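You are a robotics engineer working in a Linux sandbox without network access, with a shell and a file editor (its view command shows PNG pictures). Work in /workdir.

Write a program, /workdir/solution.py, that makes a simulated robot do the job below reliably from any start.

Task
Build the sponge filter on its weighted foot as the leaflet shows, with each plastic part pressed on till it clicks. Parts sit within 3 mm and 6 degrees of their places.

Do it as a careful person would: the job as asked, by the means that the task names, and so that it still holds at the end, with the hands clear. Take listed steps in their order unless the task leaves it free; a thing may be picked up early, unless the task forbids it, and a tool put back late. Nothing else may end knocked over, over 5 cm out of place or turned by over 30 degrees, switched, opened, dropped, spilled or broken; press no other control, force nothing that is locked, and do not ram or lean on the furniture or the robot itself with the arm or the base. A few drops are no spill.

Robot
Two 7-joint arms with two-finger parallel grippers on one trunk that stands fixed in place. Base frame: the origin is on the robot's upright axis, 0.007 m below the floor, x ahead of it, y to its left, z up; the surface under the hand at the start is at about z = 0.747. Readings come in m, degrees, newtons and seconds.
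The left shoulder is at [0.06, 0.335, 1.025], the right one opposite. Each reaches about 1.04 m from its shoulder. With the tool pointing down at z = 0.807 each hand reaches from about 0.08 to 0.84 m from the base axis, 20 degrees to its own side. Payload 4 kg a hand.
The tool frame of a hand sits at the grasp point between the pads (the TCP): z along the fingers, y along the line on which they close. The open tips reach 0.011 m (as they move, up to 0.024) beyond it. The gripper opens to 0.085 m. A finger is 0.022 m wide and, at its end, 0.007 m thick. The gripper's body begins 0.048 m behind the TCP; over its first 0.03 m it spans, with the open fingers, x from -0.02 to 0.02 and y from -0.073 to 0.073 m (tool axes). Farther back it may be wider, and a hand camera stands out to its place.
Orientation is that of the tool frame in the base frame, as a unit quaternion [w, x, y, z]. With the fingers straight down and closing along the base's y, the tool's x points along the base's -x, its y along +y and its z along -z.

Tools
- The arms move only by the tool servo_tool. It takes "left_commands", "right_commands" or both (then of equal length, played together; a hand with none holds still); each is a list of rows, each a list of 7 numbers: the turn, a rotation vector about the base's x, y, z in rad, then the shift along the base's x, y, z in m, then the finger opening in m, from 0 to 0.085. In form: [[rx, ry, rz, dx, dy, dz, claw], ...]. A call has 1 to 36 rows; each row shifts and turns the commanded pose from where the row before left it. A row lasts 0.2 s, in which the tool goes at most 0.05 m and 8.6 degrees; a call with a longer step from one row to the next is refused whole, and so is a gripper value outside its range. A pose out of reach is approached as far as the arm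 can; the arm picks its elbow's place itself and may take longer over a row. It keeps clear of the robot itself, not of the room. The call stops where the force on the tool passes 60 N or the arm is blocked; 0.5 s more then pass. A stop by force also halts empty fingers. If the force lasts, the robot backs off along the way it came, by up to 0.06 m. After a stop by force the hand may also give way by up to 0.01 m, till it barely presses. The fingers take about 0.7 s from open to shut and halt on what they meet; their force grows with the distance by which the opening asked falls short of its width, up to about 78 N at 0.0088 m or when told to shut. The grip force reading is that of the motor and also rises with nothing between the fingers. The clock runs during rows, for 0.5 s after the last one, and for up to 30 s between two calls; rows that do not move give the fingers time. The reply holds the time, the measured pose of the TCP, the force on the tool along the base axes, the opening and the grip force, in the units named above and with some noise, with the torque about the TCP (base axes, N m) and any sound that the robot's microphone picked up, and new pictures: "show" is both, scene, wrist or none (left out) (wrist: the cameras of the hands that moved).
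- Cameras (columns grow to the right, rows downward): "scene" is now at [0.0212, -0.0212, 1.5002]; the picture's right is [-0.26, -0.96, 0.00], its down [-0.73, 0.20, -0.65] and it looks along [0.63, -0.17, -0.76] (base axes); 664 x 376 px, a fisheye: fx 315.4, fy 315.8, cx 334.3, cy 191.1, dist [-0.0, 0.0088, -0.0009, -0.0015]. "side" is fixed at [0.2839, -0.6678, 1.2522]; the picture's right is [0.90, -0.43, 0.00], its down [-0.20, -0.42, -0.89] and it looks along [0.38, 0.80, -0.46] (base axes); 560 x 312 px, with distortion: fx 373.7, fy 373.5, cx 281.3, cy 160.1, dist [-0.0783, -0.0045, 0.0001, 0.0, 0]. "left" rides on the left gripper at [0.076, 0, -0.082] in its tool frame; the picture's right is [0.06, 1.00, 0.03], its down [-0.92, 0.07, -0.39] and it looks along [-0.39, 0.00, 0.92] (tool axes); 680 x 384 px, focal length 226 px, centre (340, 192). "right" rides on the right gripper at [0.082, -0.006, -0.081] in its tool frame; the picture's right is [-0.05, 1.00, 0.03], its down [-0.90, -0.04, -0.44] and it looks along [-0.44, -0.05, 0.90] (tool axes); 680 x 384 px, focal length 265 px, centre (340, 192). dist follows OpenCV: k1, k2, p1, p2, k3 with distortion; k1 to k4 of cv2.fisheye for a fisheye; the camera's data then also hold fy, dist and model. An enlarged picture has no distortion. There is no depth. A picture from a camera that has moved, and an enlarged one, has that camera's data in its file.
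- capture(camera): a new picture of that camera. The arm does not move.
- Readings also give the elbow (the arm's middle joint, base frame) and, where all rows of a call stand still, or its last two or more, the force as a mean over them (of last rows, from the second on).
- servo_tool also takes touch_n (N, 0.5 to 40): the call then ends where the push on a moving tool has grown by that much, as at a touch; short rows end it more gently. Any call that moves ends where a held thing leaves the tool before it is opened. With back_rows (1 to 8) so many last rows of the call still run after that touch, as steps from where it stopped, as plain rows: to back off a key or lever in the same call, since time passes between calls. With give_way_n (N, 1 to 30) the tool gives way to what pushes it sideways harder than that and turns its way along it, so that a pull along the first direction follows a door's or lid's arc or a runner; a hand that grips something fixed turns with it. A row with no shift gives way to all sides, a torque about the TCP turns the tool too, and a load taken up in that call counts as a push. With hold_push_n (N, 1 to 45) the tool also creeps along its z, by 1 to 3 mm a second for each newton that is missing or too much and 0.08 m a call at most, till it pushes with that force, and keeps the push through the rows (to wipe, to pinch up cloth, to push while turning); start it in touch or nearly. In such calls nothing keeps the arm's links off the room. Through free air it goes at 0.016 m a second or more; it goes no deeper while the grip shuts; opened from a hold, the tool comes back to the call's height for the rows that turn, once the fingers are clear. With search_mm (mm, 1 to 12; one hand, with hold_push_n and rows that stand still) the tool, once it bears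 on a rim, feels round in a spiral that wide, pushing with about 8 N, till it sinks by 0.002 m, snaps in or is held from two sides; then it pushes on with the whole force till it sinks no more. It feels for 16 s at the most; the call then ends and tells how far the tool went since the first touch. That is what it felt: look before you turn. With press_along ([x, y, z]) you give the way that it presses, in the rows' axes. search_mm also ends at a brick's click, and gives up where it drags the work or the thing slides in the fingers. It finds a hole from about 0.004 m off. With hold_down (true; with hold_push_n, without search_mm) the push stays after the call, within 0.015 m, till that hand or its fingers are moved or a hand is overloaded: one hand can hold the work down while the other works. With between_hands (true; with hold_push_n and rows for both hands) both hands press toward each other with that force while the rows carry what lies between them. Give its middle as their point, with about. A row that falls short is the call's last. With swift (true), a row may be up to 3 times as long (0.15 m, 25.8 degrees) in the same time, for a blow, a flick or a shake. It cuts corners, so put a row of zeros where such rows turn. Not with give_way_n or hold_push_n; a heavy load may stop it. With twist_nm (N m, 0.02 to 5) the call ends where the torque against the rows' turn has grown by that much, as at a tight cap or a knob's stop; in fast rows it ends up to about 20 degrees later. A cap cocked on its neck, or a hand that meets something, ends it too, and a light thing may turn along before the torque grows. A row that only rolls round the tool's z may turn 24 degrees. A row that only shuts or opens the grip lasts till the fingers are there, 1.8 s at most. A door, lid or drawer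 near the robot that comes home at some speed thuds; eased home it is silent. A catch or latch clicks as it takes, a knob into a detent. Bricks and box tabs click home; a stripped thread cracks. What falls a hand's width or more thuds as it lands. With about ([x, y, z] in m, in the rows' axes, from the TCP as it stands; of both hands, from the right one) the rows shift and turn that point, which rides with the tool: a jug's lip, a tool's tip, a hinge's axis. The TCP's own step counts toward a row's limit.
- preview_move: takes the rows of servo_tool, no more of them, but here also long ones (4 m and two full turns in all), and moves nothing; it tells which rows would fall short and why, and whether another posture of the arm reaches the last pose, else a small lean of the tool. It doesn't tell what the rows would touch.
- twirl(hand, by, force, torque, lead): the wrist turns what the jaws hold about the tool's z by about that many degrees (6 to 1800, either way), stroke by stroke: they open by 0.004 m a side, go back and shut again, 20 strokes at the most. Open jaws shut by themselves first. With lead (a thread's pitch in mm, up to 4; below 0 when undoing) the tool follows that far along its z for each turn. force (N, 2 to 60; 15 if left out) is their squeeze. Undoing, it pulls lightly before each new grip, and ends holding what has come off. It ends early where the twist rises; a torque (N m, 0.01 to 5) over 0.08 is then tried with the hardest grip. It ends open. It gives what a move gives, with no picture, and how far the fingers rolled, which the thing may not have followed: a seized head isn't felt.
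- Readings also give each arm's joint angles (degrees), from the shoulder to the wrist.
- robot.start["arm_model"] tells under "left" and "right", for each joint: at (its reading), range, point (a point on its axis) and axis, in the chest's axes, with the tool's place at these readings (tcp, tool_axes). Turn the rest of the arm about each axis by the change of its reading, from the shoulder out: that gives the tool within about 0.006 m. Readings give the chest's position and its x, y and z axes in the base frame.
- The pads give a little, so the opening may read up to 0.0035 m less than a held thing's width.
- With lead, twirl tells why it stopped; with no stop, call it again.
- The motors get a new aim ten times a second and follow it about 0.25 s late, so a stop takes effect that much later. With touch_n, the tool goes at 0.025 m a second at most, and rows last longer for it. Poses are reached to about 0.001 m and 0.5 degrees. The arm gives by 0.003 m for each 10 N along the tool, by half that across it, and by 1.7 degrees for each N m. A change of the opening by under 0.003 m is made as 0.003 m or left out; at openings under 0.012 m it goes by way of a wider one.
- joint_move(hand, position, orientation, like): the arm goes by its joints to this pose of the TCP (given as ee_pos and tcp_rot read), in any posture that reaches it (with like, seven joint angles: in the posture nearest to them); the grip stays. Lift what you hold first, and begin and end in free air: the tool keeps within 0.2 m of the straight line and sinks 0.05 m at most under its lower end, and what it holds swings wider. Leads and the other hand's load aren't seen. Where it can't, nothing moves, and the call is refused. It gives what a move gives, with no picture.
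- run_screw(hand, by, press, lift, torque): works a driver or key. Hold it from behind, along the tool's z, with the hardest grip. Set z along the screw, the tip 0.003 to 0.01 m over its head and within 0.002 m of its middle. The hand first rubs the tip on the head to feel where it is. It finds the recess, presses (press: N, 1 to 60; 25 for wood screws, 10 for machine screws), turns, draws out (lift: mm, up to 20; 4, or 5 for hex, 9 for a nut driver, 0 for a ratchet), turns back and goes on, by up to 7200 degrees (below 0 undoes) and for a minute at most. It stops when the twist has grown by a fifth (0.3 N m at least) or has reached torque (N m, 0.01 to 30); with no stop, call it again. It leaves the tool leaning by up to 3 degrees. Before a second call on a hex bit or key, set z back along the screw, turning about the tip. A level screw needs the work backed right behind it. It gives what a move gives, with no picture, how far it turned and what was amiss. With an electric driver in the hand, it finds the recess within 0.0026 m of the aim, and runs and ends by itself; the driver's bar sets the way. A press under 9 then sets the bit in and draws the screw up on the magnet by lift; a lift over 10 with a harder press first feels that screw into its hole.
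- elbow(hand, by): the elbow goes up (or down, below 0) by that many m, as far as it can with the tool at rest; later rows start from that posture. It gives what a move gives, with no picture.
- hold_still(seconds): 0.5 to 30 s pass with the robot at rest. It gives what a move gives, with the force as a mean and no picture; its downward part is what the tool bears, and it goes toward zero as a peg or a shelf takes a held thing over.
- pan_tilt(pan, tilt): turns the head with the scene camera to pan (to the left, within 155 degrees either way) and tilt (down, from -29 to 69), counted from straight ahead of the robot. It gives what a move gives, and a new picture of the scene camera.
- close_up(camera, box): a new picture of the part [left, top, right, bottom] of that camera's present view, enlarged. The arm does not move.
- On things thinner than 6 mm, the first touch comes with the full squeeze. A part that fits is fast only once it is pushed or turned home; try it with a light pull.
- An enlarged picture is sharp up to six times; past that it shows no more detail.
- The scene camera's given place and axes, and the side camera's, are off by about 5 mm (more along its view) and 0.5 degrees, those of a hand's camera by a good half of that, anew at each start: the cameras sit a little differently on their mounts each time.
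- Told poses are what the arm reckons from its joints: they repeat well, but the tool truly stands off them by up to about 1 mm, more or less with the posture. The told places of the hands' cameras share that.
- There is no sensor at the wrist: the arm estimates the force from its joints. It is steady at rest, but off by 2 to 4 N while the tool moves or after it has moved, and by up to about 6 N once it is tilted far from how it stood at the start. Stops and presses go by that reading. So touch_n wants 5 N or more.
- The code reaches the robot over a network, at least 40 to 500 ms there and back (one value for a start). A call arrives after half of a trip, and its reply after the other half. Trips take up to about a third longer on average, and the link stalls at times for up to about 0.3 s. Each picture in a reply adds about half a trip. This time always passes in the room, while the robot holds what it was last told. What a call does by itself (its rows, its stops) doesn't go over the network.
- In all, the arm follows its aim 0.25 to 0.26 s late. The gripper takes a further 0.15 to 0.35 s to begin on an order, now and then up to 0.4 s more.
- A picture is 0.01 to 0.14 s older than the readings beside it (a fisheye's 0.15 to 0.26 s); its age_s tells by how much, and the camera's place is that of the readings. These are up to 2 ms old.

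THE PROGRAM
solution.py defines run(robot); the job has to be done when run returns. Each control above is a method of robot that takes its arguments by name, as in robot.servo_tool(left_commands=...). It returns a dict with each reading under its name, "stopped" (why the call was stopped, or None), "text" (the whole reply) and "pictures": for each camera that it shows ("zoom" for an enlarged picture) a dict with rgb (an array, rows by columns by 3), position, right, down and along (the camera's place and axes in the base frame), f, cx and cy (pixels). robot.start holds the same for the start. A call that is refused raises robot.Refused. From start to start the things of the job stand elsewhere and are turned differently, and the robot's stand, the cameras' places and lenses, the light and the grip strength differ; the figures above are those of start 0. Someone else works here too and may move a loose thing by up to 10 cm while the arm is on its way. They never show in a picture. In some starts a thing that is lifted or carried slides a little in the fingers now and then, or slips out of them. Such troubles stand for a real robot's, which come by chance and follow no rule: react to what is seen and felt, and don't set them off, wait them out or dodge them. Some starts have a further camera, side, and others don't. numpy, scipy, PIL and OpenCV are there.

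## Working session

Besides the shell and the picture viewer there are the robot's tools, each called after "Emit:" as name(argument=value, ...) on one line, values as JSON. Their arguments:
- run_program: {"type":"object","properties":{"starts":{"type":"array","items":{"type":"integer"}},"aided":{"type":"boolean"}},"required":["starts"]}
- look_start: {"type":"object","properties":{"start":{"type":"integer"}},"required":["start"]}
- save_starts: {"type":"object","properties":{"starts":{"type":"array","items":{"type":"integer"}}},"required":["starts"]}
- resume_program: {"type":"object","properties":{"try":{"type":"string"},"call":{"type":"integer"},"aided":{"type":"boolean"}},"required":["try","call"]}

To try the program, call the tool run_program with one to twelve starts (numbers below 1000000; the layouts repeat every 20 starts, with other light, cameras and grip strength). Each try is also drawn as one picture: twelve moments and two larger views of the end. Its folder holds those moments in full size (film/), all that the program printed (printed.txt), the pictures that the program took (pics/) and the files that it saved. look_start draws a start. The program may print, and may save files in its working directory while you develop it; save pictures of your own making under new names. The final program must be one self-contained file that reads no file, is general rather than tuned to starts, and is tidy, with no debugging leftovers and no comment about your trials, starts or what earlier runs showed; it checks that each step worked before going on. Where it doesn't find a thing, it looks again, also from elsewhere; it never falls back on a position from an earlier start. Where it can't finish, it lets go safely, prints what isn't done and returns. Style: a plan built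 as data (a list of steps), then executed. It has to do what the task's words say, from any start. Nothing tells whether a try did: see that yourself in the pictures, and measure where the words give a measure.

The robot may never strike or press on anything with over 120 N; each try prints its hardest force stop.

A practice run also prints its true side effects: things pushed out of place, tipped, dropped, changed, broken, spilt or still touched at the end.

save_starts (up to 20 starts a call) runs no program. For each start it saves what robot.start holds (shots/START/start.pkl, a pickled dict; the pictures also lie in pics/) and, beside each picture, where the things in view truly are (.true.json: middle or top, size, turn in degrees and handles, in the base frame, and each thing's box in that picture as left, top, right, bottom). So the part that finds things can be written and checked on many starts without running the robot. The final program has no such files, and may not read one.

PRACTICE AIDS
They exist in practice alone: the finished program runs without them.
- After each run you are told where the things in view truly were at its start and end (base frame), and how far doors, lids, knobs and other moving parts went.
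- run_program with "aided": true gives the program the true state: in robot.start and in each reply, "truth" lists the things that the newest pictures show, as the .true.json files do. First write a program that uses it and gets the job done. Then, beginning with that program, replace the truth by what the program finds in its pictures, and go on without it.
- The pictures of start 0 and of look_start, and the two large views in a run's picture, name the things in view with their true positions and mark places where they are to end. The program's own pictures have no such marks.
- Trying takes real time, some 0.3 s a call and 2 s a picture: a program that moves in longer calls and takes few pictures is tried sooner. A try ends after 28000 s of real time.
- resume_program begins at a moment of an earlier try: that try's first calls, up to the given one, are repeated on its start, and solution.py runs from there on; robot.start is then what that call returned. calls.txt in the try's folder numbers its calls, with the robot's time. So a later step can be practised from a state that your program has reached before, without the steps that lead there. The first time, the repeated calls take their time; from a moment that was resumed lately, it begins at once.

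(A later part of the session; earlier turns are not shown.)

```bash
cd /workdir && cat dev/src/60_robot.py
```

```text
# ---------------------------------------------------------------- the robot

WIDE_OPEN = 0.085
JOINT_STIFFNESS = np.array([620, 620, 2800, 2800, 500, 500, 500])
TORQUE_LIMITS = np.array([35.5, 35.5, 35.5, 35.5, 8, 8, 8])
LIMB_WEIGHTS = 23, 16, 21.5
LEAD_LIMIT = 0.033


class Refusal(Setback):
    """The robot did not take a call."""


class NoWay(Setback):
    """An arm has no clear way to where it should go."""


class Link:
    """Passes calls on to the robot, keeps its latest readings and counts the clicks that it hears."""

    def __init__(self, robot):
        self.robot, self.readings, self.clicks = robot, dict(robot.start), 0

    def call(self, name, **arguments):
        try:
            reply = getattr(self.robot, name)(**{key: np.asarray(value).tolist() for key, value in arguments.items()})
        except self.robot.Refused as refusal:
            raise Refusal(f"{name} was refused: {refusal}") from None
        self.readings.update(reply)
        self.clicks += any(sound in str(reply.get("heard")) for sound in ("snap", "click"))
        return reply


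def camera_pose(shot):
    return Pose(Rotation.from_matrix(np.c_[shot["right"], shot["down"], shot["along"]]).as_matrix(), shot["position"])


class View:
    """What a camera sees from where it stands: its whole picture, and close-ups that match it in colour."""

    def __init__(self, link, camera, correction, bare, **traits):
        self.link, self.camera, self.correction, self.traits = link, camera, correction, traits
        self.whole = whole = self.picture(link.call("capture", camera=camera)["pictures"][camera])
        table = whole.project(bare[whole.shows(bare)])
        whole.image /= commonest_colour(whole.sample(table if len(table) > 20 else self.spread(whole)))

    @staticmethod
    def spread(picture):
        return grid(*(np.arange(10, side - 10, 12) for side in picture.size))

    def picture(self, shot):
        return Picture(np.float32(shot["rgb"]) / 150, self.correction @ camera_pose(shot), shot["f"],
                       np.array([shot["cx"], shot["cy"]]) - 0.5,
                       fisheye=shot["dist"] if shot.get("model") == "fisheye" else None, **self.traits)

    def close_up(self, points):
        """An enlarged picture that takes in these points."""
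        whole = self.whole
        pixels = whole.project(points).clip(0, whole.size)
        middle, half = (pixels.max(0) + pixels.min(0)) / 2, np.maximum(np.ptp(pixels, axis=0) / 2, 32)
        if whole.fisheye is None:
            half = (half / whole.size).max() * whole.size
        middle = middle.clip(half, whole.size - half)
        box = np.round(np.r_[middle - half, middle + half]).astype(int)
        picture = self.picture(self.link.call("close_up", camera=self.camera, box=box)["pictures"]["zoom"])
        pixels = self.spread(picture)
        same = whole.sample(whole.project(picture.camera.p + picture.ray(pixels)))
        picture.image *= np.median((same + 1e-3) / (picture.sample(pixels) + 1e-3), 0)
        return picture

    def around(self, point, radius):
        return self.close_up(point + circle(radius, 0, 8) @ self.whole.camera.R.T)


class Arm:
    """The kinematics of an arm with a ball shoulder, an elbow and a ball wrist.

    Swivel is how far to the left of straight up the elbow is best held.
    """

    SWIVELS = np.arange(-60, 61, 5.0)

    def __init__(self, model, chest):
        self.axes, self.points, self.at = (np.array(model[key]) for key in ("axis", "point", "at"))
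        self.chest, self.tool = chest, Pose(np.transpose(model["tool_axes"]), model["tcp"])
        self.low, self.high = np.transpose(model["range"])
        self.swivel = 0
        points, axes, stretched = self.stance(np.zeros(7))
        self.signs, self.shoulder, self.flange = np.round(axes.sum(1)), points[1], np.round(stretched.R)
        self.upper_arm, self.forearm, self.hand = np.diff([*points[1::2, 2], stretched.p[2]])

    def stance(self, joints):
        """A point and the axis of each joint, and the tool's pose."""
        link, points, axes = self.chest, [], []
        for axis, point, angle in zip(unit(self.axes), self.points, joints - self.at):
            points.append(link @ point)
            axes.append(link.R @ axis)
            link = link @ Pose().turned(turn(axis, angle), point)
        return np.array(points), np.array(axes), link @ self.tool

    def jacobian(self, joints):
        points, axes, tool = self.stance(joints)
        return np.c_[axes, np.cross(axes, tool.p - points)].T

    def give(self, joints, lever):
        """How far the aim has to lead the tool for each newton that it presses down at this offset from the TCP."""
        jacobian = self.jacobian(joints)
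        return jacobian / JOINT_STIFFNESS @ jacobian.T @ np.r_[np.cross(lever, -Z), -Z]

    def strength(self, joints):
        """How hard the tool can pull upward in this posture."""
        points, axes, tool = self.stance(joints)
        ends = np.array([*points[1::2], tool.p])
        *limbs, lever = (np.cross(axes, place - points)[:, 2] for place in (*(ends[1:] + ends[:-1]) / 2, tool.p))
        borne = LIMB_WEIGHTS @ (limbs * (np.arange(7) < [[3], [5], [7]]))
        return np.min((TORQUE_LIMITS - borne * np.sign(lever)) / (abs(lever) + 1e-6))

    def postures(self, pose):
        """The strains and the joint angles of the postures that reach this pose."""
        wrist = pose.p - self.hand * pose.z
        span, line = np.linalg.norm(wrist - self.shoulder), unit(wrist - self.shoulder)
        upper, fore = self.upper_arm, self.forearm
        if not 0.265 < span < upper + fore - 0.012 or (wrist[0] < 0.25 and abs(wrist[1]) < 0.3):
            return np.empty(0), np.empty((0, 7))
        rise = np.arccos((upper ** 2 + span ** 2 - fore ** 2) / (2 * upper * span))
        bend = np.arccos((span ** 2 - upper ** 2 - fore ** 2) / (2 * upper * fore))
        aside, swivels = unit(np.cross(Z, line)), np.radians(self.swivel + self.SWIVELS)[:, None]
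        out = np.cross(line, aside) * np.cos(swivels) + aside * np.sin(swivels)
        along, hinge = line * np.cos(rise) + out * np.sin(rise), np.cross(out, line)
        shoulders = np.stack([np.cross(hinge, along), hinge, along], 2)
        wrists = np.swapaxes(shoulders @ turn(Y, np.degrees(bend)), 1, 2) @ pose.R @ self.flange.T

        def ball(R, sign):
            return np.c_[np.arctan2(sign * R[:, 1, 2], sign * R[:, 0, 2]), sign * np.arccos(R[:, 2, 2].clip(-1, 1)),
                         np.arctan2(sign * R[:, 2, 1], -sign * R[:, 2, 0])]

        joints = self.signs * np.degrees(np.vstack([np.c_[ball(shoulders, a), 0 * swivels + bend, ball(wrists, b)]
                                                    for a in (1, -1) for b in (1, -1)]))
        leeway = np.minimum(joints - self.low, self.high - joints)
        strains = ((np.tile(self.SWIVELS, 4) / 40) ** 2 + ((joints[:, :6:2] / 120) ** 2).sum(1)
                   + ((25 - leeway).clip(0) ** 2).sum(1) / 150 + (1 - abs(joints[:, 5]) / 20).clip(0) ** 2
                   + max(2 - np.degrees(bend) / 25, 0) ** 2)
        allowed = leeway.min(1) > 6
        return strains[allowed], joints[allowed]

    def rough_posture(self, pose, near=0, within=np.inf):
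        """The strain and the joint angles of the easiest posture for this pose; out of reach the strain is infinite."""
        strains, joints = self.postures(pose)
        return min(zip(strains + (((joints - near) / within) ** 2).sum(1), joints), key=first, default=(np.inf, None))

    def strongest_posture(self, pose):
        """The strength, less the strain, and the joint angles of the best posture to pull upward at this pose."""
        return max(((self.strength(joints) - strain, joints) for strain, joints in zip(*self.postures(pose))),
                   key=first, default=(0, None))

    def strain(self, *poses):
        return max(self.rough_posture(pose)[0] for pose in poses)

    def posture(self, pose, near, within=170):
        """Joint angles that reach the pose exactly, best within so many degrees of those near; or None."""
        strain, joints = self.rough_posture(pose, near, within)
        if strain == np.inf:
            return None
        for _ in range(3):
            miss = self.stance(joints)[2].way_to(pose)
            joints = joints + np.degrees(np.linalg.lstsq(self.jacobian(joints), miss, rcond=0.01)[0])
        return joints


def finger_reach(opening):
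    """How far the finger tips stand beyond the TCP."""
    return np.sqrt(0.05715 ** 2 - (opening / 2 - 0.0051) ** 2) - 0.03204


@cache
def gripper(gap):
    """The shapes of the fingers, of the rest of the hand and of the whole hand at this opening in mm."""
    half, tip = gap / 2, finger_reach(gap * MM) / MM

    def pairs(*boxes):
        return [Block((-x, side * (half + inner), tip - back), (x, side * (half + outer), tip - front))
                for x, inner, outer, back, front in boxes for side in (-1, 1)]

    fingers = pairs((11, 0, 7, 37.5, 0), (8, 7, 10, 20, 4), (8, 7, 14, 39, 18))
    body = pairs((19.5, 1, 15, 72, 39), (13.5, 3, 31, 57, 39), (13.5, 15, max(31, 62 - half), 75, 55)) + [
        Block((low, -y, back), (high, y, front)) for low, high, y, back, front in (
            (-20, 20, max(half + 31, 62), -95, -48), (-38, 38, 43, -160, -70), (-46, 46, 46, -310, -150),
            (-53, -38, 18, -125, -88), (68, 95, 20, -105, -78), (38, 68, 15, -115, -95), (46, 95, 45, -170, -150))]
    return Shape(*fingers, grain=4 * MM), Shape(*body, grain=12 * MM), Shape(*fingers, *body, grain=25 * MM)


def open_pads():
    """The pads of the wide open gripper, with the edges that its own camera sees."""
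    blocks = []
    for side in (-1, 1):
        face, seam, back = side * np.array([42.65, 44.2, 49.25])
        lines = [((x, y, -26.5), (x, y, 4)) for x, y in ((11, face), (11, seam), (11, back), (-11, face))]
        lines += [((11, face, -26.5), (11, back, -26.5)), ((11, face, -26.5), (-11, face, -26.5)),
                  ((4, face, 11), (-4, face, 11))]
        blocks.append(Block((-11, face, -26.5), (11, back, 11), lines))
    return Shape(*blocks)


@dataclass
class Load:
    """A held part with its pose in the tool's frame. It was taken from this opening; the source is where it was."""

    part: Thing
    pose: Pose
    width: float
    opening: float
    source: Pose


class Hand:
    def __init__(self, link, scene, side):
        self.link, self.scene, self.side = link, scene, side
        self.outward = 1 if side == "left" else -1
        start = link.readings
        self.arm = Arm(start["arm_model"][side], Pose(np.transpose(start["chest axes"]), start["chest position"]))
        self.mount = self.pose.inverse @ camera_pose(start["pictures"][side])
        self.rest = Pose(pointing(20 * self.outward, 20), (0.36, 0.44 * self.outward, 1.05))
        self.camera_error, self.opening = Pose(), WIDE_OPEN
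        self.load = self.other = None

    def reading(self, name):
        return np.array(self.link.readings[f"{self.side}_{name}"])

    @property
    def pose(self):
        return Pose(Rotation.from_quat(np.roll(self.reading("tcp_rot"), -1)).as_matrix(), self.reading("ee_pos"))

    @property
    def joints(self):
        return self.reading("joint angles")

    @property
    def shape(self):
        return gripper(round(self.reading("finger_gap") / MM))[2]

    # seeing

    def screens(self):
        return tuple((hand.shape, hand.pose) for hand in (self, self.other))

    def view(self, doubt):
        correction = self.pose @ self.camera_error.inverse @ self.pose.inverse
        return View(self.link, self.side, correction, self.scene.bare, screens=self.screens(), doubt=doubt)

    def calibrate(self):
        """Find how the camera truly sits, from how it sees the open pads."""
        self.travel(Pose(pointing(0, 55), (0.52, 0.3 * self.outward, 1.08)))
        self.camera_error = Pose()
        pads, tool, view = open_pads(), self.pose, self.view(0.01 * MM)
        pictures = [replace(view.around(tool @ (0.004, y, -0.008), 0.02), screens=()) for y in (-0.046, 0.046)]
        middle = tool @ pads.middle
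        ray = unit(middle - view.whole.camera.p)
        offsets = offsets_within((0.011, 0.011), 0.4 * MM) @ [tool.y, unit(np.cross(ray, tool.y))]
        hits = [search(pads, pictures, middle + depth * ray, [tool.R], offsets, pixel=0.4 * MM)[0]
                for depth in spaced(-0.021, 0.021, 1.5 * MM)]

        def best(poses, span):
            fits = [refine([Fit(pads, pose, 5 * MM, 1)], pictures, span)[0] for pose in poses]
            return max(fits, key=attrgetter("support")).pose

        rough = best([pose for _, pose in sorted(hits, key=first)[-5:]], 1.5 * MM)
        self.camera_error = tool.inverse @ best([rough.shifted(k * MM * rough.z) for k in range(-4, 5)], 0.7 * MM)

    def viewpoints(self, point, heading, dip, distance, keep_off):
        """The cost, the direction and a free tool pose of lines of sight to the point round this heading and dip."""
        relief, others = self.scene.relief(), KDTree(np.vstack([self.other.cloud(self.other.joints), *keep_off]))
        for swing, steeper in grid(np.arange(-70, 71, 10), np.arange(-10, 31, 10)):
            R = pointing(heading + swing, 110 - dip - steeper)
            ray = R @ unit(self.mount.z - 0.08 * self.mount.y)
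            for farther in (0, 0.03, 0.06, 0.1, 0.16):
                pose = Pose(R, point - ray * (distance + farther) - R @ self.mount.p)
                strain, joints = self.arm.rough_posture(pose, self.joints, 170)
                if strain < np.inf and all(self.room(joints, relief, others) > (0, 0.02, 0)):
                    yield (swing / 20) ** 2 + (steeper / 12) ** 2 + (farther / 0.07) ** 2 + 0.5 * strain, ray, pose
                    break

    def look_at(self, point, heading, dip, distance=0.22, apart=0, unlike=None, keep_off=()):
        """Bring the camera to see the point.

        The view is best so many degrees apart from that of the eye unlike or, without one, from a view to follow.
        """
        self.grip(WIDE_OPEN)
        if places := list(self.viewpoints(point, heading, dip, distance, keep_off)):
            costs, rays, poses = map(np.array, zip(*places))
            partners, extra = (rays, costs) if unlike is None else (unit([point - unlike]), 0)
            lack = (apart - angle_between(rays, partners)).clip(0)
            for pose in poses[np.argsort(costs + ((lack / 3) ** 2 + extra).min(1))[:9:4]]:
                with suppress(NoWay):
                    return self.travel(pose)
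        raise Setback("there is no room to look from")

    def check_load(self, by_feel=False):
        """Make sure that the part is still held. A soft one is first looked for, as to feel it is to squash it."""
        load = self.load
        if load.part.soft:
            if not by_feel and colour_share(load.part, self.pose @ load.pose, [self.view(MM).whole]) > 0.2:
                return
            self.grip(0)
        if self.reading("finger_gap") < self.opening + 2 * MM:
            self.load = None
            raise Setback(f"the {load.part.name} is not in the fingers")

    # going through free air

    def points(self):
        """Points of the hand and of its load, in the tool's frame."""
        load = [self.load.pose @ thinned(self.load.part.shape.skin, 151)] if self.load else []
        return np.vstack([self.shape.skin, *load])

    def cloud(self, joints):
        """Points of the arm, the hand and its load in this posture."""
        pivots, _, tool = self.arm.stance(joints)
        bones = np.vstack([spaced(pivots[k], pivots[k + 2], 0.05) for k in (1, 3)])
        return np.vstack([tool @ self.points(), *(bones + 0.05 * out for out in (X, Y, Z, -X, -Y, -Z))])

    def room(self, joints, relief, others):
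        """What is left, beyond a safe distance, to the things on the table, to the other arm and to the walls."""
        cloud = self.cloud(joints)
        apart = others.query(cloud, distance_upper_bound=0.07)[0].min()
        return np.array([relief.clearance(cloud, 0 * Z, 18)[0] - 0.012, apart - 0.022, self.scene.leeway(cloud)])

    def raised(self, pose):
        """The pose lifted into free air."""
        clearance = self.scene.relief().clearance(self.points() @ pose.R.T, pose.p, 22)[0]
        return pose.shifted(max(0.03, 0.02 - clearance) * Z)

    def stations(self, goal, last):
        """Postures that a way to the goal may pass: between here and there, or farther back, farther out and higher."""
        arm, start, now = self.arm, self.pose, self.joints
        offsets = grid((0, -0.07, -0.15), (0, 0.1 * self.outward), (0, 0.05, 0.12, 0.22))
        postures = [arm.rough_posture(self.rest)[1]]
        for share in np.linspace(0, 1, 5):
            near, between = now + share * (last - now), start.toward(goal, share)
            for R in (between.R, arm.stance(near)[2].R) if 0 < share < 1 else (between.R,):
                postures += [arm.rough_posture(Pose(R, between.p + offset), near, 40)[1] for offset in offsets]
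        return [joints for joints in postures if joints is not None]

    def route(self, goal, last):
        """The postures of the shortest way to the goal that has room, and the more of it the farther from its ends."""
        relief, others = self.scene.relief(), KDTree(self.other.cloud(self.other.joints))
        ends = np.array([self.pose.p, goal.p])
        tight = np.minimum(0, [self.room(joints, relief, others) for joints in (self.joints, last)]) - 4 * MM

        def has_room(joints):
            away = np.linalg.norm(level_part(self.arm.stance(joints)[2].p - ends), axis=1, keepdims=True)
            return all(self.room(joints, relief, others) > np.min([*(tight + away / 4), (0.025, 0.008, 0)], 0))

        @cache
        def is_open(a, b):
            way = spaced(postures[a], postures[b], 3)
            return all(map(has_room, way[np.argsort((np.arange(len(way)) + 4) % 9)]))

        postures = np.array([self.joints, last])
        if is_open(0, 1):
            return [last]
        postures = np.vstack([postures, *filter(has_room, self.stations(goal, last))])
        costs = np.linalg.norm(postures[:, None] - postures, axis=2) + 15
        for _ in range(1500):
            onward, chain = dijkstra(costs, indices=1, return_predecessors=True)[1], [0]
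            while onward[chain[-1]] >= 0:
                chain.append(onward[chain[-1]])
            shut = next((leg for leg in zip(chain, chain[1:]) if not is_open(*leg)), None)
            if shut is None:
                return list(postures[chain[1:]])
            costs[shut] = costs[shut[::-1]] = np.inf
        return []

    def travel(self, goal, like=None):
        """Go by the joints, over stations if the direct way isn't clear, and end in a posture like this one, if given.

        The other hand makes way if need be.
        """
        for within in (170, 40, 80):
            near = (self.joints, within) if like is None else (like, 5)
            last = None if self.is_at(goal) else self.arm.posture(goal, *near)
            route = [] if last is None else self.route(goal, last)
            for joints in route:
                if not self.swing(goal if joints is route[-1] else self.arm.stance(joints)[2], joints):
                    break
        if not self.is_at(goal):
            if self.other.load or self.other.is_at(self.other.rest) or goal is self.rest:
                raise NoWay(f"the {self.side} hand finds no clear way")
            self.other.park()
            self.travel(goal, like)

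    def swing(self, pose, joints, halvings=3):
        """Turn all joints evenly to this posture, in halves if the arc is too wide. Tells whether they got there."""
        def move():
            return self.link.call("joint_move", hand=self.side, position=pose.p, like=joints,
                                  orientation=np.roll(Rotation.from_matrix(pose.R).as_quat(), 1))

        halfway = (self.joints + joints) / 2
        middle = self.arm.stance(halfway)[2]
        sag = middle.p - (self.pose.p + pose.p) / 2
        if np.linalg.norm(sag) < 0.15 and sag[2] > -0.035:
            with suppress(Refusal):
                if stopped := self.carry(move):
                    raise Setback(f"the {self.side} arm was {stopped}")
                return abs(self.joints - joints).max() < 45
        return halvings and self.swing(middle, halfway, halvings - 1) and self.swing(pose, joints, halvings - 1)

    def carry(self, move):
        """Make the move; where it stops for a load that seems lost but is still there, go on. Tells why it stopped."""
        for _ in range(12):
            stopped = move()["stopped"]
            if "left the tool" not in str(stopped):
                break
            if self.load:
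                self.check_load()
        return stopped

    def is_at(self, pose, within=5 * MM):
        return np.linalg.norm(self.pose.way_to(pose) * (0.05, 0.05, 0.05, 1, 1, 1)) < within

    def park(self):
        self.travel(self.rest)
        if not self.load:
            self.grip(WIDE_OPEN)

    # short straight moves

    def servo(self, rows, **options):
        commands = {f"{self.side}_commands": [[*row, self.opening] for row in rows]}
        return self.link.call("servo_tool", **commands, **options)

    def grip(self, opening):
        if opening != self.opening:
            self.opening = opening
            self.servo(np.zeros((2, 6)))

    def close_on(self, part, width):
        """Shut the fingers on the part. A sponge's bore narrows in them, so they try anew till the squeeze is right."""
        opening, asked = self.opening, width - part.squeeze
        self.grip(asked)
        for _ in range(6 * (part in SPONGES)):
            miss = self.reading("finger_gap") - (width - part.squeeze)
            if abs(miss) < 0.5 * MM:
                break
            asked -= 0.6 * miss
            self.grip(opening)
            self.grip(asked)

    def glide(self, pose, stride=0.015, **options):
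        def move():
            way = self.pose.way_to(pose)
            count = min(36, 1 + int(max(np.linalg.norm(way[:3]) / 0.09, np.linalg.norm(way[3:]) / stride)))
            return self.servo([way / count] * count, **options)

        return self.carry(move)

    def feel_down_to(self, pose):
        """Go down till the pose is reached or something is in the way. Tells whether it was reached."""
        for _ in range(5):
            before = self.pose.p[2]
            if not self.glide(pose, 5 * MM, touch_n=8) or before - self.pose.p[2] < 2 * MM:
                break
        return self.is_at(pose, 3.5 * MM)

    def press(self, point, depth, force, clench=False):
        """Go straight down by this depth at most, bearing on the point, till a click or this force; then ease off.

        The arm is springy, so under load its aim is led on in such a way that the tool stays on its line. A lead
        over the limit lasts for one call only, so that call goes all the way. Tells how far the tool went.
        """
        start, clicks, tare = self.pose, self.link.clicks, self.reading("contact_force")[2]
        give = self.arm.give(self.joints, point - start.p)
        aim, gone, drift = np.zeros((3, 6))
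        for _ in range(60):
            sunk, borne = -gone[5], max((aim[5] - gone[5]) / give[5], 0)
            felt = self.reading("contact_force")[2] - tare
            if self.link.clicks > clicks or sunk > depth - 0.3 * MM or max(felt, 0.6 * borne) > force:
                break
            if clench and borne > 7:
                self.grip(0)
            if np.linalg.norm((give * (borne + 4) - drift)[3:]) > LEAD_LIMIT:
                wanted = give * force * np.clip(borne / max(felt, 1), 0.75, 1.1) - drift
            elif borne > 3:
                wanted = give * (borne + 4) - drift
            else:
                stride = min(np.clip(min(sunk, depth - sunk) / 3, 2.5 * MM, 0.015), depth - sunk + 0.3 * MM)
                wanted = np.r_[-drift[:5], give[5] * borne - stride]
            wanted[5] -= sunk
            count = 1 + int(abs(aim[5] - wanted[5]) / (8 * MM))
            stopped = self.servo([(wanted - aim) / count] * count)["stopped"]
            gone = start.way_to(self.pose)
            aim = gone if stopped else wanted
            drift[:5] += 0.4 * gone[:5]
            if stopped and "left the tool" not in stopped:
                break
        self.servo([(gone - aim) / 3] * 3)
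        return -gone[5]

    def pull_off(self, point, pull, hold):
        """Pull the held part up off its seat at the point while the other hand holds the rest down, with these forces.

        If the part doesn't come off, let go of it.
        """
        def rows(hand, forces):
            return np.outer(forces, np.r_[hand.arm.give(hand.joints, point - hand.pose.p), 0])

        def rise():
            return self.pose.p[2] - self.other.pose.p[2]

        self.grip(0)
        before, ramp = rise(), np.full(14, 1 / 14)
        pulling, holding = rows(self, np.pad(-pull * ramp, 3)), rows(self.other, np.pad(hold * ramp, (0, 6)))
        commands = {f"{self.side}_commands": pulling, f"{self.other.side}_commands": holding}
        reply = self.link.call("servo_tool", **commands)
        if rise() > before + 0.01:
            self.glide(self.raised(self.pose))
        if rise() < before + 0.03 or self.reading("finger_gap") < self.load.width / 2:
            self.grip(self.load.opening)
            self.load = None
        if not reply["stopped"]:
            self.other.servo(-holding[:len(ramp), :6])
```

```bash
cd /workdir && cat dev/src/90_building.py
```

```text
# ---------------------------------------------------------------- building

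ATTEMPTS = 8
TURN_OVERS = 3
HOVER = 4 * MM
ENTRY = 5 * MM
HOME_WITHIN = 2.5 * MM
GENTLE_FORCE, CLICK_FORCE = 10, 50
PULL_FORCE, HOLD_FORCE = 60, 47


class Builder:
    def __init__(self, robot):
        self.link, self.scene = Link(robot), Scene()
        self.hands = left, right = [Hand(self.link, self.scene, side) for side in ("left", "right")]
        left.other, right.other = right, left
        self.surveyor = Surveyor(self.link, self.scene, self.hands)
        self.tried, self.turn_overs = [], 0

    def persist(self, action):
        """Do the action; after a setback, free the hands and try it anew."""
        for attempts_left in reversed(range(ATTEMPTS)):
            try:
                return action()
            except Setback as setback:
                print(f"Setback: {setback}.")
                self.free_hands()
                if not attempts_left:
                    raise

    def free_hands(self):
        for hand in self.hands:
            with suppress(Setback):
                if hand.load:
                    hand.glide(hand.raised(hand.pose))
                    self.set_down(hand, hand.load.source)
            with suppress(Setback):
                if hand.load:
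                    hand.feel_down_to(hand.pose.shifted((self.scene.level - hand.pose.p[2]) * Z))
                    self.let_go(hand)
                hand.glide(hand.raised(hand.pose))

    def withdraw(self):
        for hand in self.hands * 2:
            with suppress(Setback):
                hand.park()

    def perform(self, step):
        """Put the step's part on, and see and hear that it is home. Tells whether it is.

        If it sits home and yet won't click, and the part under it could be on by its wrong end, it is taken off
        again, so that the step before can be done anew.
        """
        scene, part, clicks, onlooker = self.scene, step.part, None, None

        def attempt():
            nonlocal clicks, onlooker
            pose = onlooker and Watcher(scene, onlooker, step).inspect()
            if pose is None:
                grasp = self.turn_over(step) if part is scene.socket else self.fetch(step)
                clicks, onlooker = self.link.clicks, grasp.hand.other
                pose = self.mount(step, grasp)
            for pushes_left in reversed(range(3)):
                if pose is None:
                    raise Setback(f"the {part.name} is not on the filter")
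                scene.measured[part] = scene.foot @ pose
                seated, clicked = pose.p[2] < step.seat + HOME_WITHIN, self.link.clicks > clicks
                if not clicked and (angle_between(Z, pose.z) > 7 or np.linalg.norm(level_part(pose.p)) > 4 * MM):
                    self.move_aside([part])
                    raise Setback(f"the {part.name} sat askew on the filter")
                if seated and (clicked or not step.clicks):
                    scene.add(step, pose)
                    return True
                if pushes_left:
                    pose = self.push(step, pose)
            if not (seated and scene.socket.reversible and self.turn_overs < TURN_OVERS):
                raise Setback(f"the {part.name} does not go home")
            self.move_aside([part])
            self.turn_overs += 1
            return False

        return self.persist(attempt)

    # into the hand

    def mounting_grasp(self, step, hands, poses, slants=MOUNTING_SLANTS, pull=0):
        seats = [self.scene.foot @ Pose(turn(Z, yaw), step.seat * Z) for yaw in range(0, 360, 10)]
        return plan_grasp(self.scene, hands, step.part, poses, slants, lambda pose: seats,
                          step.mouth - step.seat + 0.03, self.tried, pull)

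    def fetch(self, step):
        """Take the part in a grasp with which it can be put on. Where there is none, first make room."""
        scene, part = self.scene, step.part
        for _ in range(3):
            self.surveyor.locate(part)
            if grasp := self.mounting_grasp(step, self.hands, alike_poses(part, scene.measured[part])):
                self.pick(grasp)
                return grasp
            self.move_aside([part, *scene.neighbours(part, 0.06)])
        raise Setback(f"there is no way to take the {part.name}")

    def move_aside(self, parts):
        """Set the first of these parts that can be taken down on a free spot."""
        scene = self.scene
        spots = scene.free_spots()
        for part in filter(scene.measured.get, parts):
            def goals_from(pose):
                tilt = angle_between(Z, pose.z)
                rests = [rest[0] for rest in part.rests] + [180] * part.reversible
                R = pose.tilted_to(min(rests, key=lambda rest: abs(rest - tilt)))
                return [part.shape.centred(turn(Z, yaw) @ R, spot + (part.shape.rest_height(R) + MM) * Z)
                        for spot in spots for yaw in range(0, 360, 30)]

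            poses = alike_poses(part, scene.measured[part])
            if grasp := plan_grasp(scene, self.hands, part, poses, ANY_SLANTS, goals_from, 0.06, self.tried):
                self.pick(grasp)
                grasp.hand.load.source = grasp.goal
                return self.set_down(grasp.hand, grasp.goal)
        raise Setback(f"there is no room to take the {parts[0].name}")

    def take_hold(self, grasp, posture=None):
        hand, part, tool = grasp.hand, grasp.part, grasp.tool
        self.tried.append(grasp)
        hand.grip(grasp.opening)
        rise = hand.raised(tool).p - tool.p
        hand.travel(tool.shifted(rise), posture)
        pose = self.surveyor.look_again(hand, part, grasp.pose)
        hand.glide((pose @ grasp.hold).shifted(rise))
        if not hand.feel_down_to(pose @ grasp.hold):
            raise Setback(f"something is in the way to the {part.name}")
        pose = self.surveyor.look_again(hand, part, pose)
        if not hand.is_at(pose @ grasp.hold, 6 * MM):
            raise Setback(f"the {part.name} is not between the fingers")
        hand.glide(Pose(hand.pose.R, pose @ grasp.hold.p))
        hand.close_on(part, grasp.width)
        hand.load = Load(part, grasp.hold.inverse, grasp.width, grasp.opening, hand.pose @ grasp.hold.inverse)

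    def pick(self, grasp):
        hand = grasp.hand
        hand.other.park()
        self.take_hold(grasp)
        self.scene.forget(grasp.part)
        hand.glide(hand.raised(hand.pose))
        hand.check_load()

    def turn_over(self, step):
        """Pull the step's part off the filter, which the other hand holds down, to put it on by its other end.

        The nearer arm pulls, with its elbow out to the side: that way two joints of its shoulder share the load.
        """
        scene, part = self.scene, step.part
        hand = self.surveyor.hand_for(scene.foot.p)
        hand.park()
        Watcher(scene, hand.other, step)
        poses = [scene.foot @ scene.built[part] @ part.end_for_end @ Pose(turn(Z, spin)) for spin in range(0, 15, 3)]
        hand.arm.swivel = 65 * hand.outward
        try:
            grasp = self.mounting_grasp(step, [hand], poses, TURNING_SLANTS, PULL_FORCE)
            if grasp is None:
                raise Setback(f"there is no way to turn the {part.name} over")
            point = self.steady(hand.other, scene.fast[-2], heading_of(grasp.tool.z))
            self.take_hold(grasp, hand.arm.strongest_posture(grasp.tool)[1])
            hand.pull_off(point, PULL_FORCE, HOLD_FORCE)
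            if hand.load:
                scene.remove_socket()
        finally:
            hand.arm.swivel = 0
            if hand.other.load:
                self.let_go(hand.other, 0.08)
        if not hand.load:
            raise Setback(f"the {part.name} does not come off")
        return grasp

    def steady(self, hand, part, across):
        """Take a part of the filter with a level hand, from across this heading. Gives the point between the pads."""
        pinch, pose = part.pinches[0], self.scene.foot @ self.scene.built[part]
        point, gap = pose @ ((pinch.low + pinch.high + 3) / 2 * MM * Z), pinch.width + 20
        turns = [pointing(across - apart * hand.outward, 90) for apart in range(95, 180, 10)]
        _, tool = self.easiest_stance([hand], turns, gap, point, 0.012 * Z)
        hand.grip(gap * MM)
        hand.travel(hand.raised(tool))
        if not hand.feel_down_to(tool):
            raise Setback(f"something is in the way to the {part.name}")
        hand.grip(0)
        hand.load = Load(part, tool.inverse @ pose, pinch.width * MM, gap * MM, pose)
        return point

    def set_down(self, hand, pose):
        tool = pose @ hand.load.pose.inverse
        hand.travel(hand.raised(tool))
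        hand.feel_down_to(tool)
        self.scene.measured[hand.load.part] = hand.pose @ hand.load.pose
        self.let_go(hand)

    def let_go(self, hand, back=0.045):
        """Open the fingers and draw them back from the part, then up."""
        opening, hand.load = hand.load.opening, None
        hand.grip(opening)
        hand.glide(hand.pose.shifted(0.005 * Z - back * hand.pose.z))
        hand.glide(hand.raised(hand.pose))

    # from the hand onto the filter

    def approach(self, step, hand, tool):
        """Bring the hand into free air over this pose at the filter. Gives the other hand as its watcher."""
        way = [tool.shifted(height * Z) @ hand.points() for height in (step.seat - step.mouth, 0, 0.05)]
        hand.travel(hand.raised(tool))
        return Watcher(self.scene, hand.other, step, heading_of(forward_of(tool)), way)

    def mount(self, step, grasp):
        """Put the held part on and press it home. Gives its pose on the foot as it is then seen."""
        hand, scene = grasp.hand, self.scene
        for attempts_left in reversed(range(4)):
            try:
                watcher = self.enter(step, hand, grasp.goal.R)
                break
            except Setback:
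                if not (hand.load and attempts_left):
                    raise
                hand.glide(hand.raised(hand.pose))
        end = (hand.pose @ hand.load.pose).p
        depth = end[2] - scene.foot.p[2] - step.seat
        if step.clicks:
            hand.press(end, depth + 3 * MM, CLICK_FORCE, clench=True)
        else:
            hand.press(end, depth - 0.5 * MM, GENTLE_FORCE)
        scene.measured[step.part] = hand.pose @ hand.load.pose
        self.let_go(hand)
        return watcher.inspect()

    def enter(self, step, hand, R):
        """Bring the part, turned by R, in line with the filter and start it on. Gives the watcher."""
        scene = self.scene

        def over():
            return Pose(R, scene.foot.p + (step.mouth + HOVER) * Z) @ hand.load.pose.inverse

        watcher = self.approach(step, hand, over())
        watcher.measure_load()
        home = over().shifted((step.seat - step.mouth) * Z)
        skin = gripper(round(hand.load.width / MM))[2].skin
        if scene.relief().clearance(skin @ home.R.T, home.p, 0)[0] < 0 or hand.arm.strain(home) == np.inf:
            raise Setback(f"the {step.part.name} has slid too far in the fingers")
        hand.glide(over().shifted(5 * MM * Z))
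        for within in spaced(0.7 * MM, 1.6 * MM, 0.2 * MM):
            hand.glide(over())
            end = watcher.measure_load()
            in_line = np.linalg.norm(level_part(end)) < within and hand.is_at(over(), 2.5 * MM)
            if in_line or not hand.is_at(over(), 6 * MM):
                break
        if not in_line:
            raise Setback(f"the {step.part.name} does not come in line with the filter")
        clicks = self.link.clicks
        height = end[2] - hand.press(hand.pose @ hand.load.pose.p, end[2] + ENTRY, GENTLE_FORCE)
        if step.part.soft:
            height = watcher.measure_load()[2]
        if (height > -ENTRY / 2 and self.link.clicks == clicks) or turn_between(hand.pose, over()) > 6:
            raise Setback(f"the {step.part.name} catches on the rim")
        return watcher

    def easiest_stance(self, hands, turns, gap, point, contact):
        """The hand and the tool's pose that bring this contact on the tool to the point with the least strain."""
        relief, body = self.scene.relief(), gripper(gap)[1].skin
        tools = [Pose(R, point - R @ contact) for R in turns]
        stances = [(hand.arm.strain(tool, tool.shifted(0.04 * Z)), hand, tool) for hand in hands for tool in tools
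                   if relief.clearance(body @ tool.R.T, tool.p, 8)[0] > 6 * MM]
        strain, hand, tool = min(stances, key=first, default=(np.inf, None, None))
        if strain == np.inf:
            raise Setback("there is no room for the hand at the filter")
        return hand, tool

    def push(self, step, pose):
        """Push the part down from above, a ring on both sides of the core. Gives its pose as it is then seen."""
        top = self.scene.foot @ pose @ (step.part.shape.height * Z)
        gap, slant, inset = (32, 60, 0) if step.part in RINGS else (0, 90, 0.015)
        contact = np.array([-0.011, 0, finger_reach(gap * MM) - inset])
        turns = [pointing(heading, slant) for heading in range(-90, 91, 10)]
        hand, tool = self.easiest_stance(self.hands, turns, gap, top + HOVER * Z, contact)
        hand.grip(gap * MM)
        watcher = self.approach(step, hand, tool)
        hand.travel(hand.raised(tool))
        hand.feel_down_to(tool)
        hand.press(top, HOVER + pose.p[2] - step.seat + 5 * MM, CLICK_FORCE if step.clicks else GENTLE_FORCE)
        hand.glide(hand.raised(hand.pose))
        return watcher.inspect()


def run(robot):
    builder, plan, done = Builder(robot), build_plan(RINGS), 0
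    try:
        plan = build_plan(builder.persist(builder.surveyor.begin))
        while done < len(plan):
            name = plan[done].part.name
            if builder.perform(plan[done]):
                print(f"The {name} is home.")
                done += 1
            else:
                print(f"The {name} does not click; the part under it is turned over.")
                done -= 1
        print("The sponge filter is built.")
    except Setback as setback:
        print(f"Stopped, as {setback}. Not done: {', '.join(step.part.name for step in plan[done:])}.")
    builder.withdraw()
```

```bash
cd /workdir && ls runs/049_start325 | head; cat runs/049_start325/printed.txt; sed -n 845,875p runs/049_start325/calls.txt | cut -c1-420; cat dev/src/70_grasping.py
```

```text
calls.txt
film
film.png
pics
printed.txt
solution.py
The slotted core is home.
The ceramic ring is home.
The coarse sponge is home.
The fine sponge is home.
The air stone is home.
The sponge cap is home.
The lift tube is home.
The outlet spout does not click; the part under it is turned over.
Setback: the lift tube does not come off.
Setback: the lift tube does not come off.
Setback: the lift tube does not come off.
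Setback: the lift tube does not come off.
Setback: the lift tube does not come off.
Setback: the lift tube does not come off.
Setback: the lift tube does not come off.
Setback: the lift tube does not come off.
Stopped, as the lift tube does not come off. Not done: lift tube, outlet spout, air inlet.
845 1409.9 s joint_move
846 1414.5 s servo_tool
847 1416.2 s servo_tool
848 1418.1 s servo_tool
849 1421.2 s joint_move
850 1424.0 s joint_move
851 1426.7 s joint_move
852 1426.8 s capture
853 1427.0 s close_up
854 1428.1 s servo_tool
855 1431.7 s servo_tool
856 1431.8 s capture
857 1432.1 s close_up
858 1433.1 s servo_tool
859 1435.2 s servo_tool
860 1436.2 s servo_tool
861 1441.4 s servo_tool
862 1442.8 s servo_tool
863 1444.3 s servo_tool
864 1446.1 s servo_tool
865 1447.4 s servo_tool
866 1448.6 s servo_tool
867 1450.3 s servo_tool
868 1453.4 s joint_move
869 1456.2 s joint_move
870 1458.8 s joint_move
871 1460.6 s servo_tool
872 1462.3 s servo_tool
873 1465.1 s joint_move
874 1465.2 s capture
875 1465.6 s close_up
# ---------------------------------------------------------------- choosing a grasp

MOUNTING_SLANTS = 30, 45, 55, 65, 75, 83, 90, 100
TURNING_SLANTS = 100, 105, 110
ANY_SLANTS = range(-180, 180, 15)
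GRIP_DEPTHS = 2, 3, 4, 5, 6, 7, 8, 10, 12, 15, 18
WORKING_HEADING = 50


@dataclass
class Grasp:
    """The hand takes the part from its pose to its goal; hold is the tool's pose in the part's frame."""

    cost: float
    hand: Hand
    part: Thing
    pose: Pose
    hold: Pose
    width: float
    opening: float
    goal: Pose

    @property
    def tool(self):
        return self.pose @ self.hold


def holds(pinch, slants):
    """Turns of the tool in the part's frame, each with places for the TCP and how poorly the pads bear there."""
    heights, depths = grid(np.arange(pinch.low - 4, pinch.high + 7, 2.0), GRIP_DEPTHS).T[..., None]
    along = np.linspace(pinch.low, pinch.high, 60) - heights
    for slant in slants:
        inward = depths + along * np.cos(np.radians(slant))
        bearing = (abs(along * np.sin(np.radians(slant))) < 10.5) & (inward > 1.5) & (inward < 36)
        length, depth = bearing.mean(1) * (pinch.high - pinch.low), (inward * bearing).sum(1) / bearing.sum(1).clip(1)
        costs = 8 * (1 - length / 18).clip(0) ** 2 + 10 * (1 - depth / 12).clip(0) ** 2
        for azimuth in pinch.azimuths:
            R = pinch.frame.R @ pointing(azimuth, slant)
            places = pinch.frame @ (heights * MM * Z) + (depths * MM - finger_reach(pinch.width * MM)) * R[:, 2]
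            yield R, places[length > 4], costs[length > 4]


def crowding(relief, rest_of_relief, width, opening, R, places):
    """How cramped a hand, turned by R, is at each place as it closes from the opening to the width (both in mm).

    The rest of the relief is what is left of it without the part. Where the hand would touch, the cost is infinite.
    """
    fingers, body, closed = (shape.skin @ R.T for shape in (*gripper(opening)[:2], gripper(width)[0]))
    costs = np.full(len(places), np.inf)
    tight = relief.clearance(fingers, places, 2)
    free = tight > 0.7 * MM
    if free.any():
        easy, bulk = relief.clearance(fingers, places[free], 5), relief.clearance(body, places[free], 8)
        closing = rest_of_relief.clearance(closed, places[free], 2)
        costs[free] = np.where((bulk > 3 * MM) & (closing > 0.4 * MM), 2 * (easy < 0) + (1 - bulk / 0.02).clip(0)
                               + (1 - np.minimum(tight[free], closing) / (3 * MM)).clip(0), np.inf)
    return costs


def alike_poses(part, pose):
    """The poses in which the part looks the same; a round part is spun so that its -x is its upper side."""
    poses = [pose, pose @ part.end_for_end] if part.reversible else [pose]
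    if not part.round:
        return poses
    return [Pose(turn(Z, heading_of(pose.z)) @ turn(Y, angle_between(Z, pose.z)), pose.p) for pose in poses]


def forward_of(tool):
    """The level direction in which a hand with its camera on top faces."""
    return unit(level_part(tool.x + tool.z))


def plan_grasp(scene, hands, part, poses, slants, goals_from, rise, tried, pull=0):
    """The best grasp, or None, to take the part from one of these poses to a goal that it enters from this far above.

    Grasps like those that were tried on it before count as worse, and so do those in which the arm
    falls short of this upward pull.
    """
    relief, rest_of_relief = scene.relief(), scene.relief(without=part)
    picks = []
    for hand, pose, pinch in itertools.product(hands, poses, part.pinches):
        for R, places, costs in holds(pinch, slants):
            tool = pose @ Pose(R, places.mean(0))
            if tool.z[2] > -0.15 or abs(tool.y[2]) > 0.55:
                continue
            strain = 0.5 * hand.arm.strain(tool, tool.shifted(0.07 * Z)) + 15 * tool.y[2] ** 2
            strain += sum(grasp.part is part and grasp.hand is hand and turn_between(grasp.tool, tool) < 35
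                          for grasp in tried) ** 2
            strain += pull and max(pull - hand.arm.strongest_posture(tool)[0], 0) / 2
            for spare, extra in ((14, 0), (8, 1)) if strain < np.inf else ():
                gaps = round(pinch.width), round(pinch.width) + spare
                total = costs + strain + extra + crowding(relief, rest_of_relief, *gaps, tool.R, pose @ places)
                if (free := total < np.inf).any():
                    picks.append((total.min(), hand, pose, pinch, gaps, R, places[free], total[free]))
    grasps = []
    for least, hand, pose, pinch, gaps, R, places, costs in sorted(picks, key=first):
        if any(grasp.cost < least + 0.5 for grasp in grasps):
            break
        for goal in goals_from(pose):
            tool = goal @ Pose(R, places.mean(0))
            aside = heading_of(forward_of(tool)) + hand.outward * WORKING_HEADING
            if abs(aside) < 100 and abs(tool.y[2]) < 0.55:
                strain = (0.5 * hand.arm.strain(tool, tool.shifted(rise * Z)) + (aside / 30) ** 2 + 2 * tool.z[2] ** 2
                          + (turn_between(pose, goal) / 150) ** 2)
                if strain < np.inf:
                    total = costs + strain + crowding(rest_of_relief, rest_of_relief, *gaps, tool.R, goal @ places)
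                    grasp = Grasp(total.min(), hand, part, pose, Pose(R, places[total.argmin()]),
                                  pinch.width * MM, gaps[1] * MM, goal)
                    way = grasp.tool, grasp.tool.shifted(0.07 * Z), goal @ grasp.hold
                    if grasp.cost + hand.arm.strain(*way) < np.inf:
                        grasps.append(grasp)
    return min(grasps, key=attrgetter("cost"), default=None)
```

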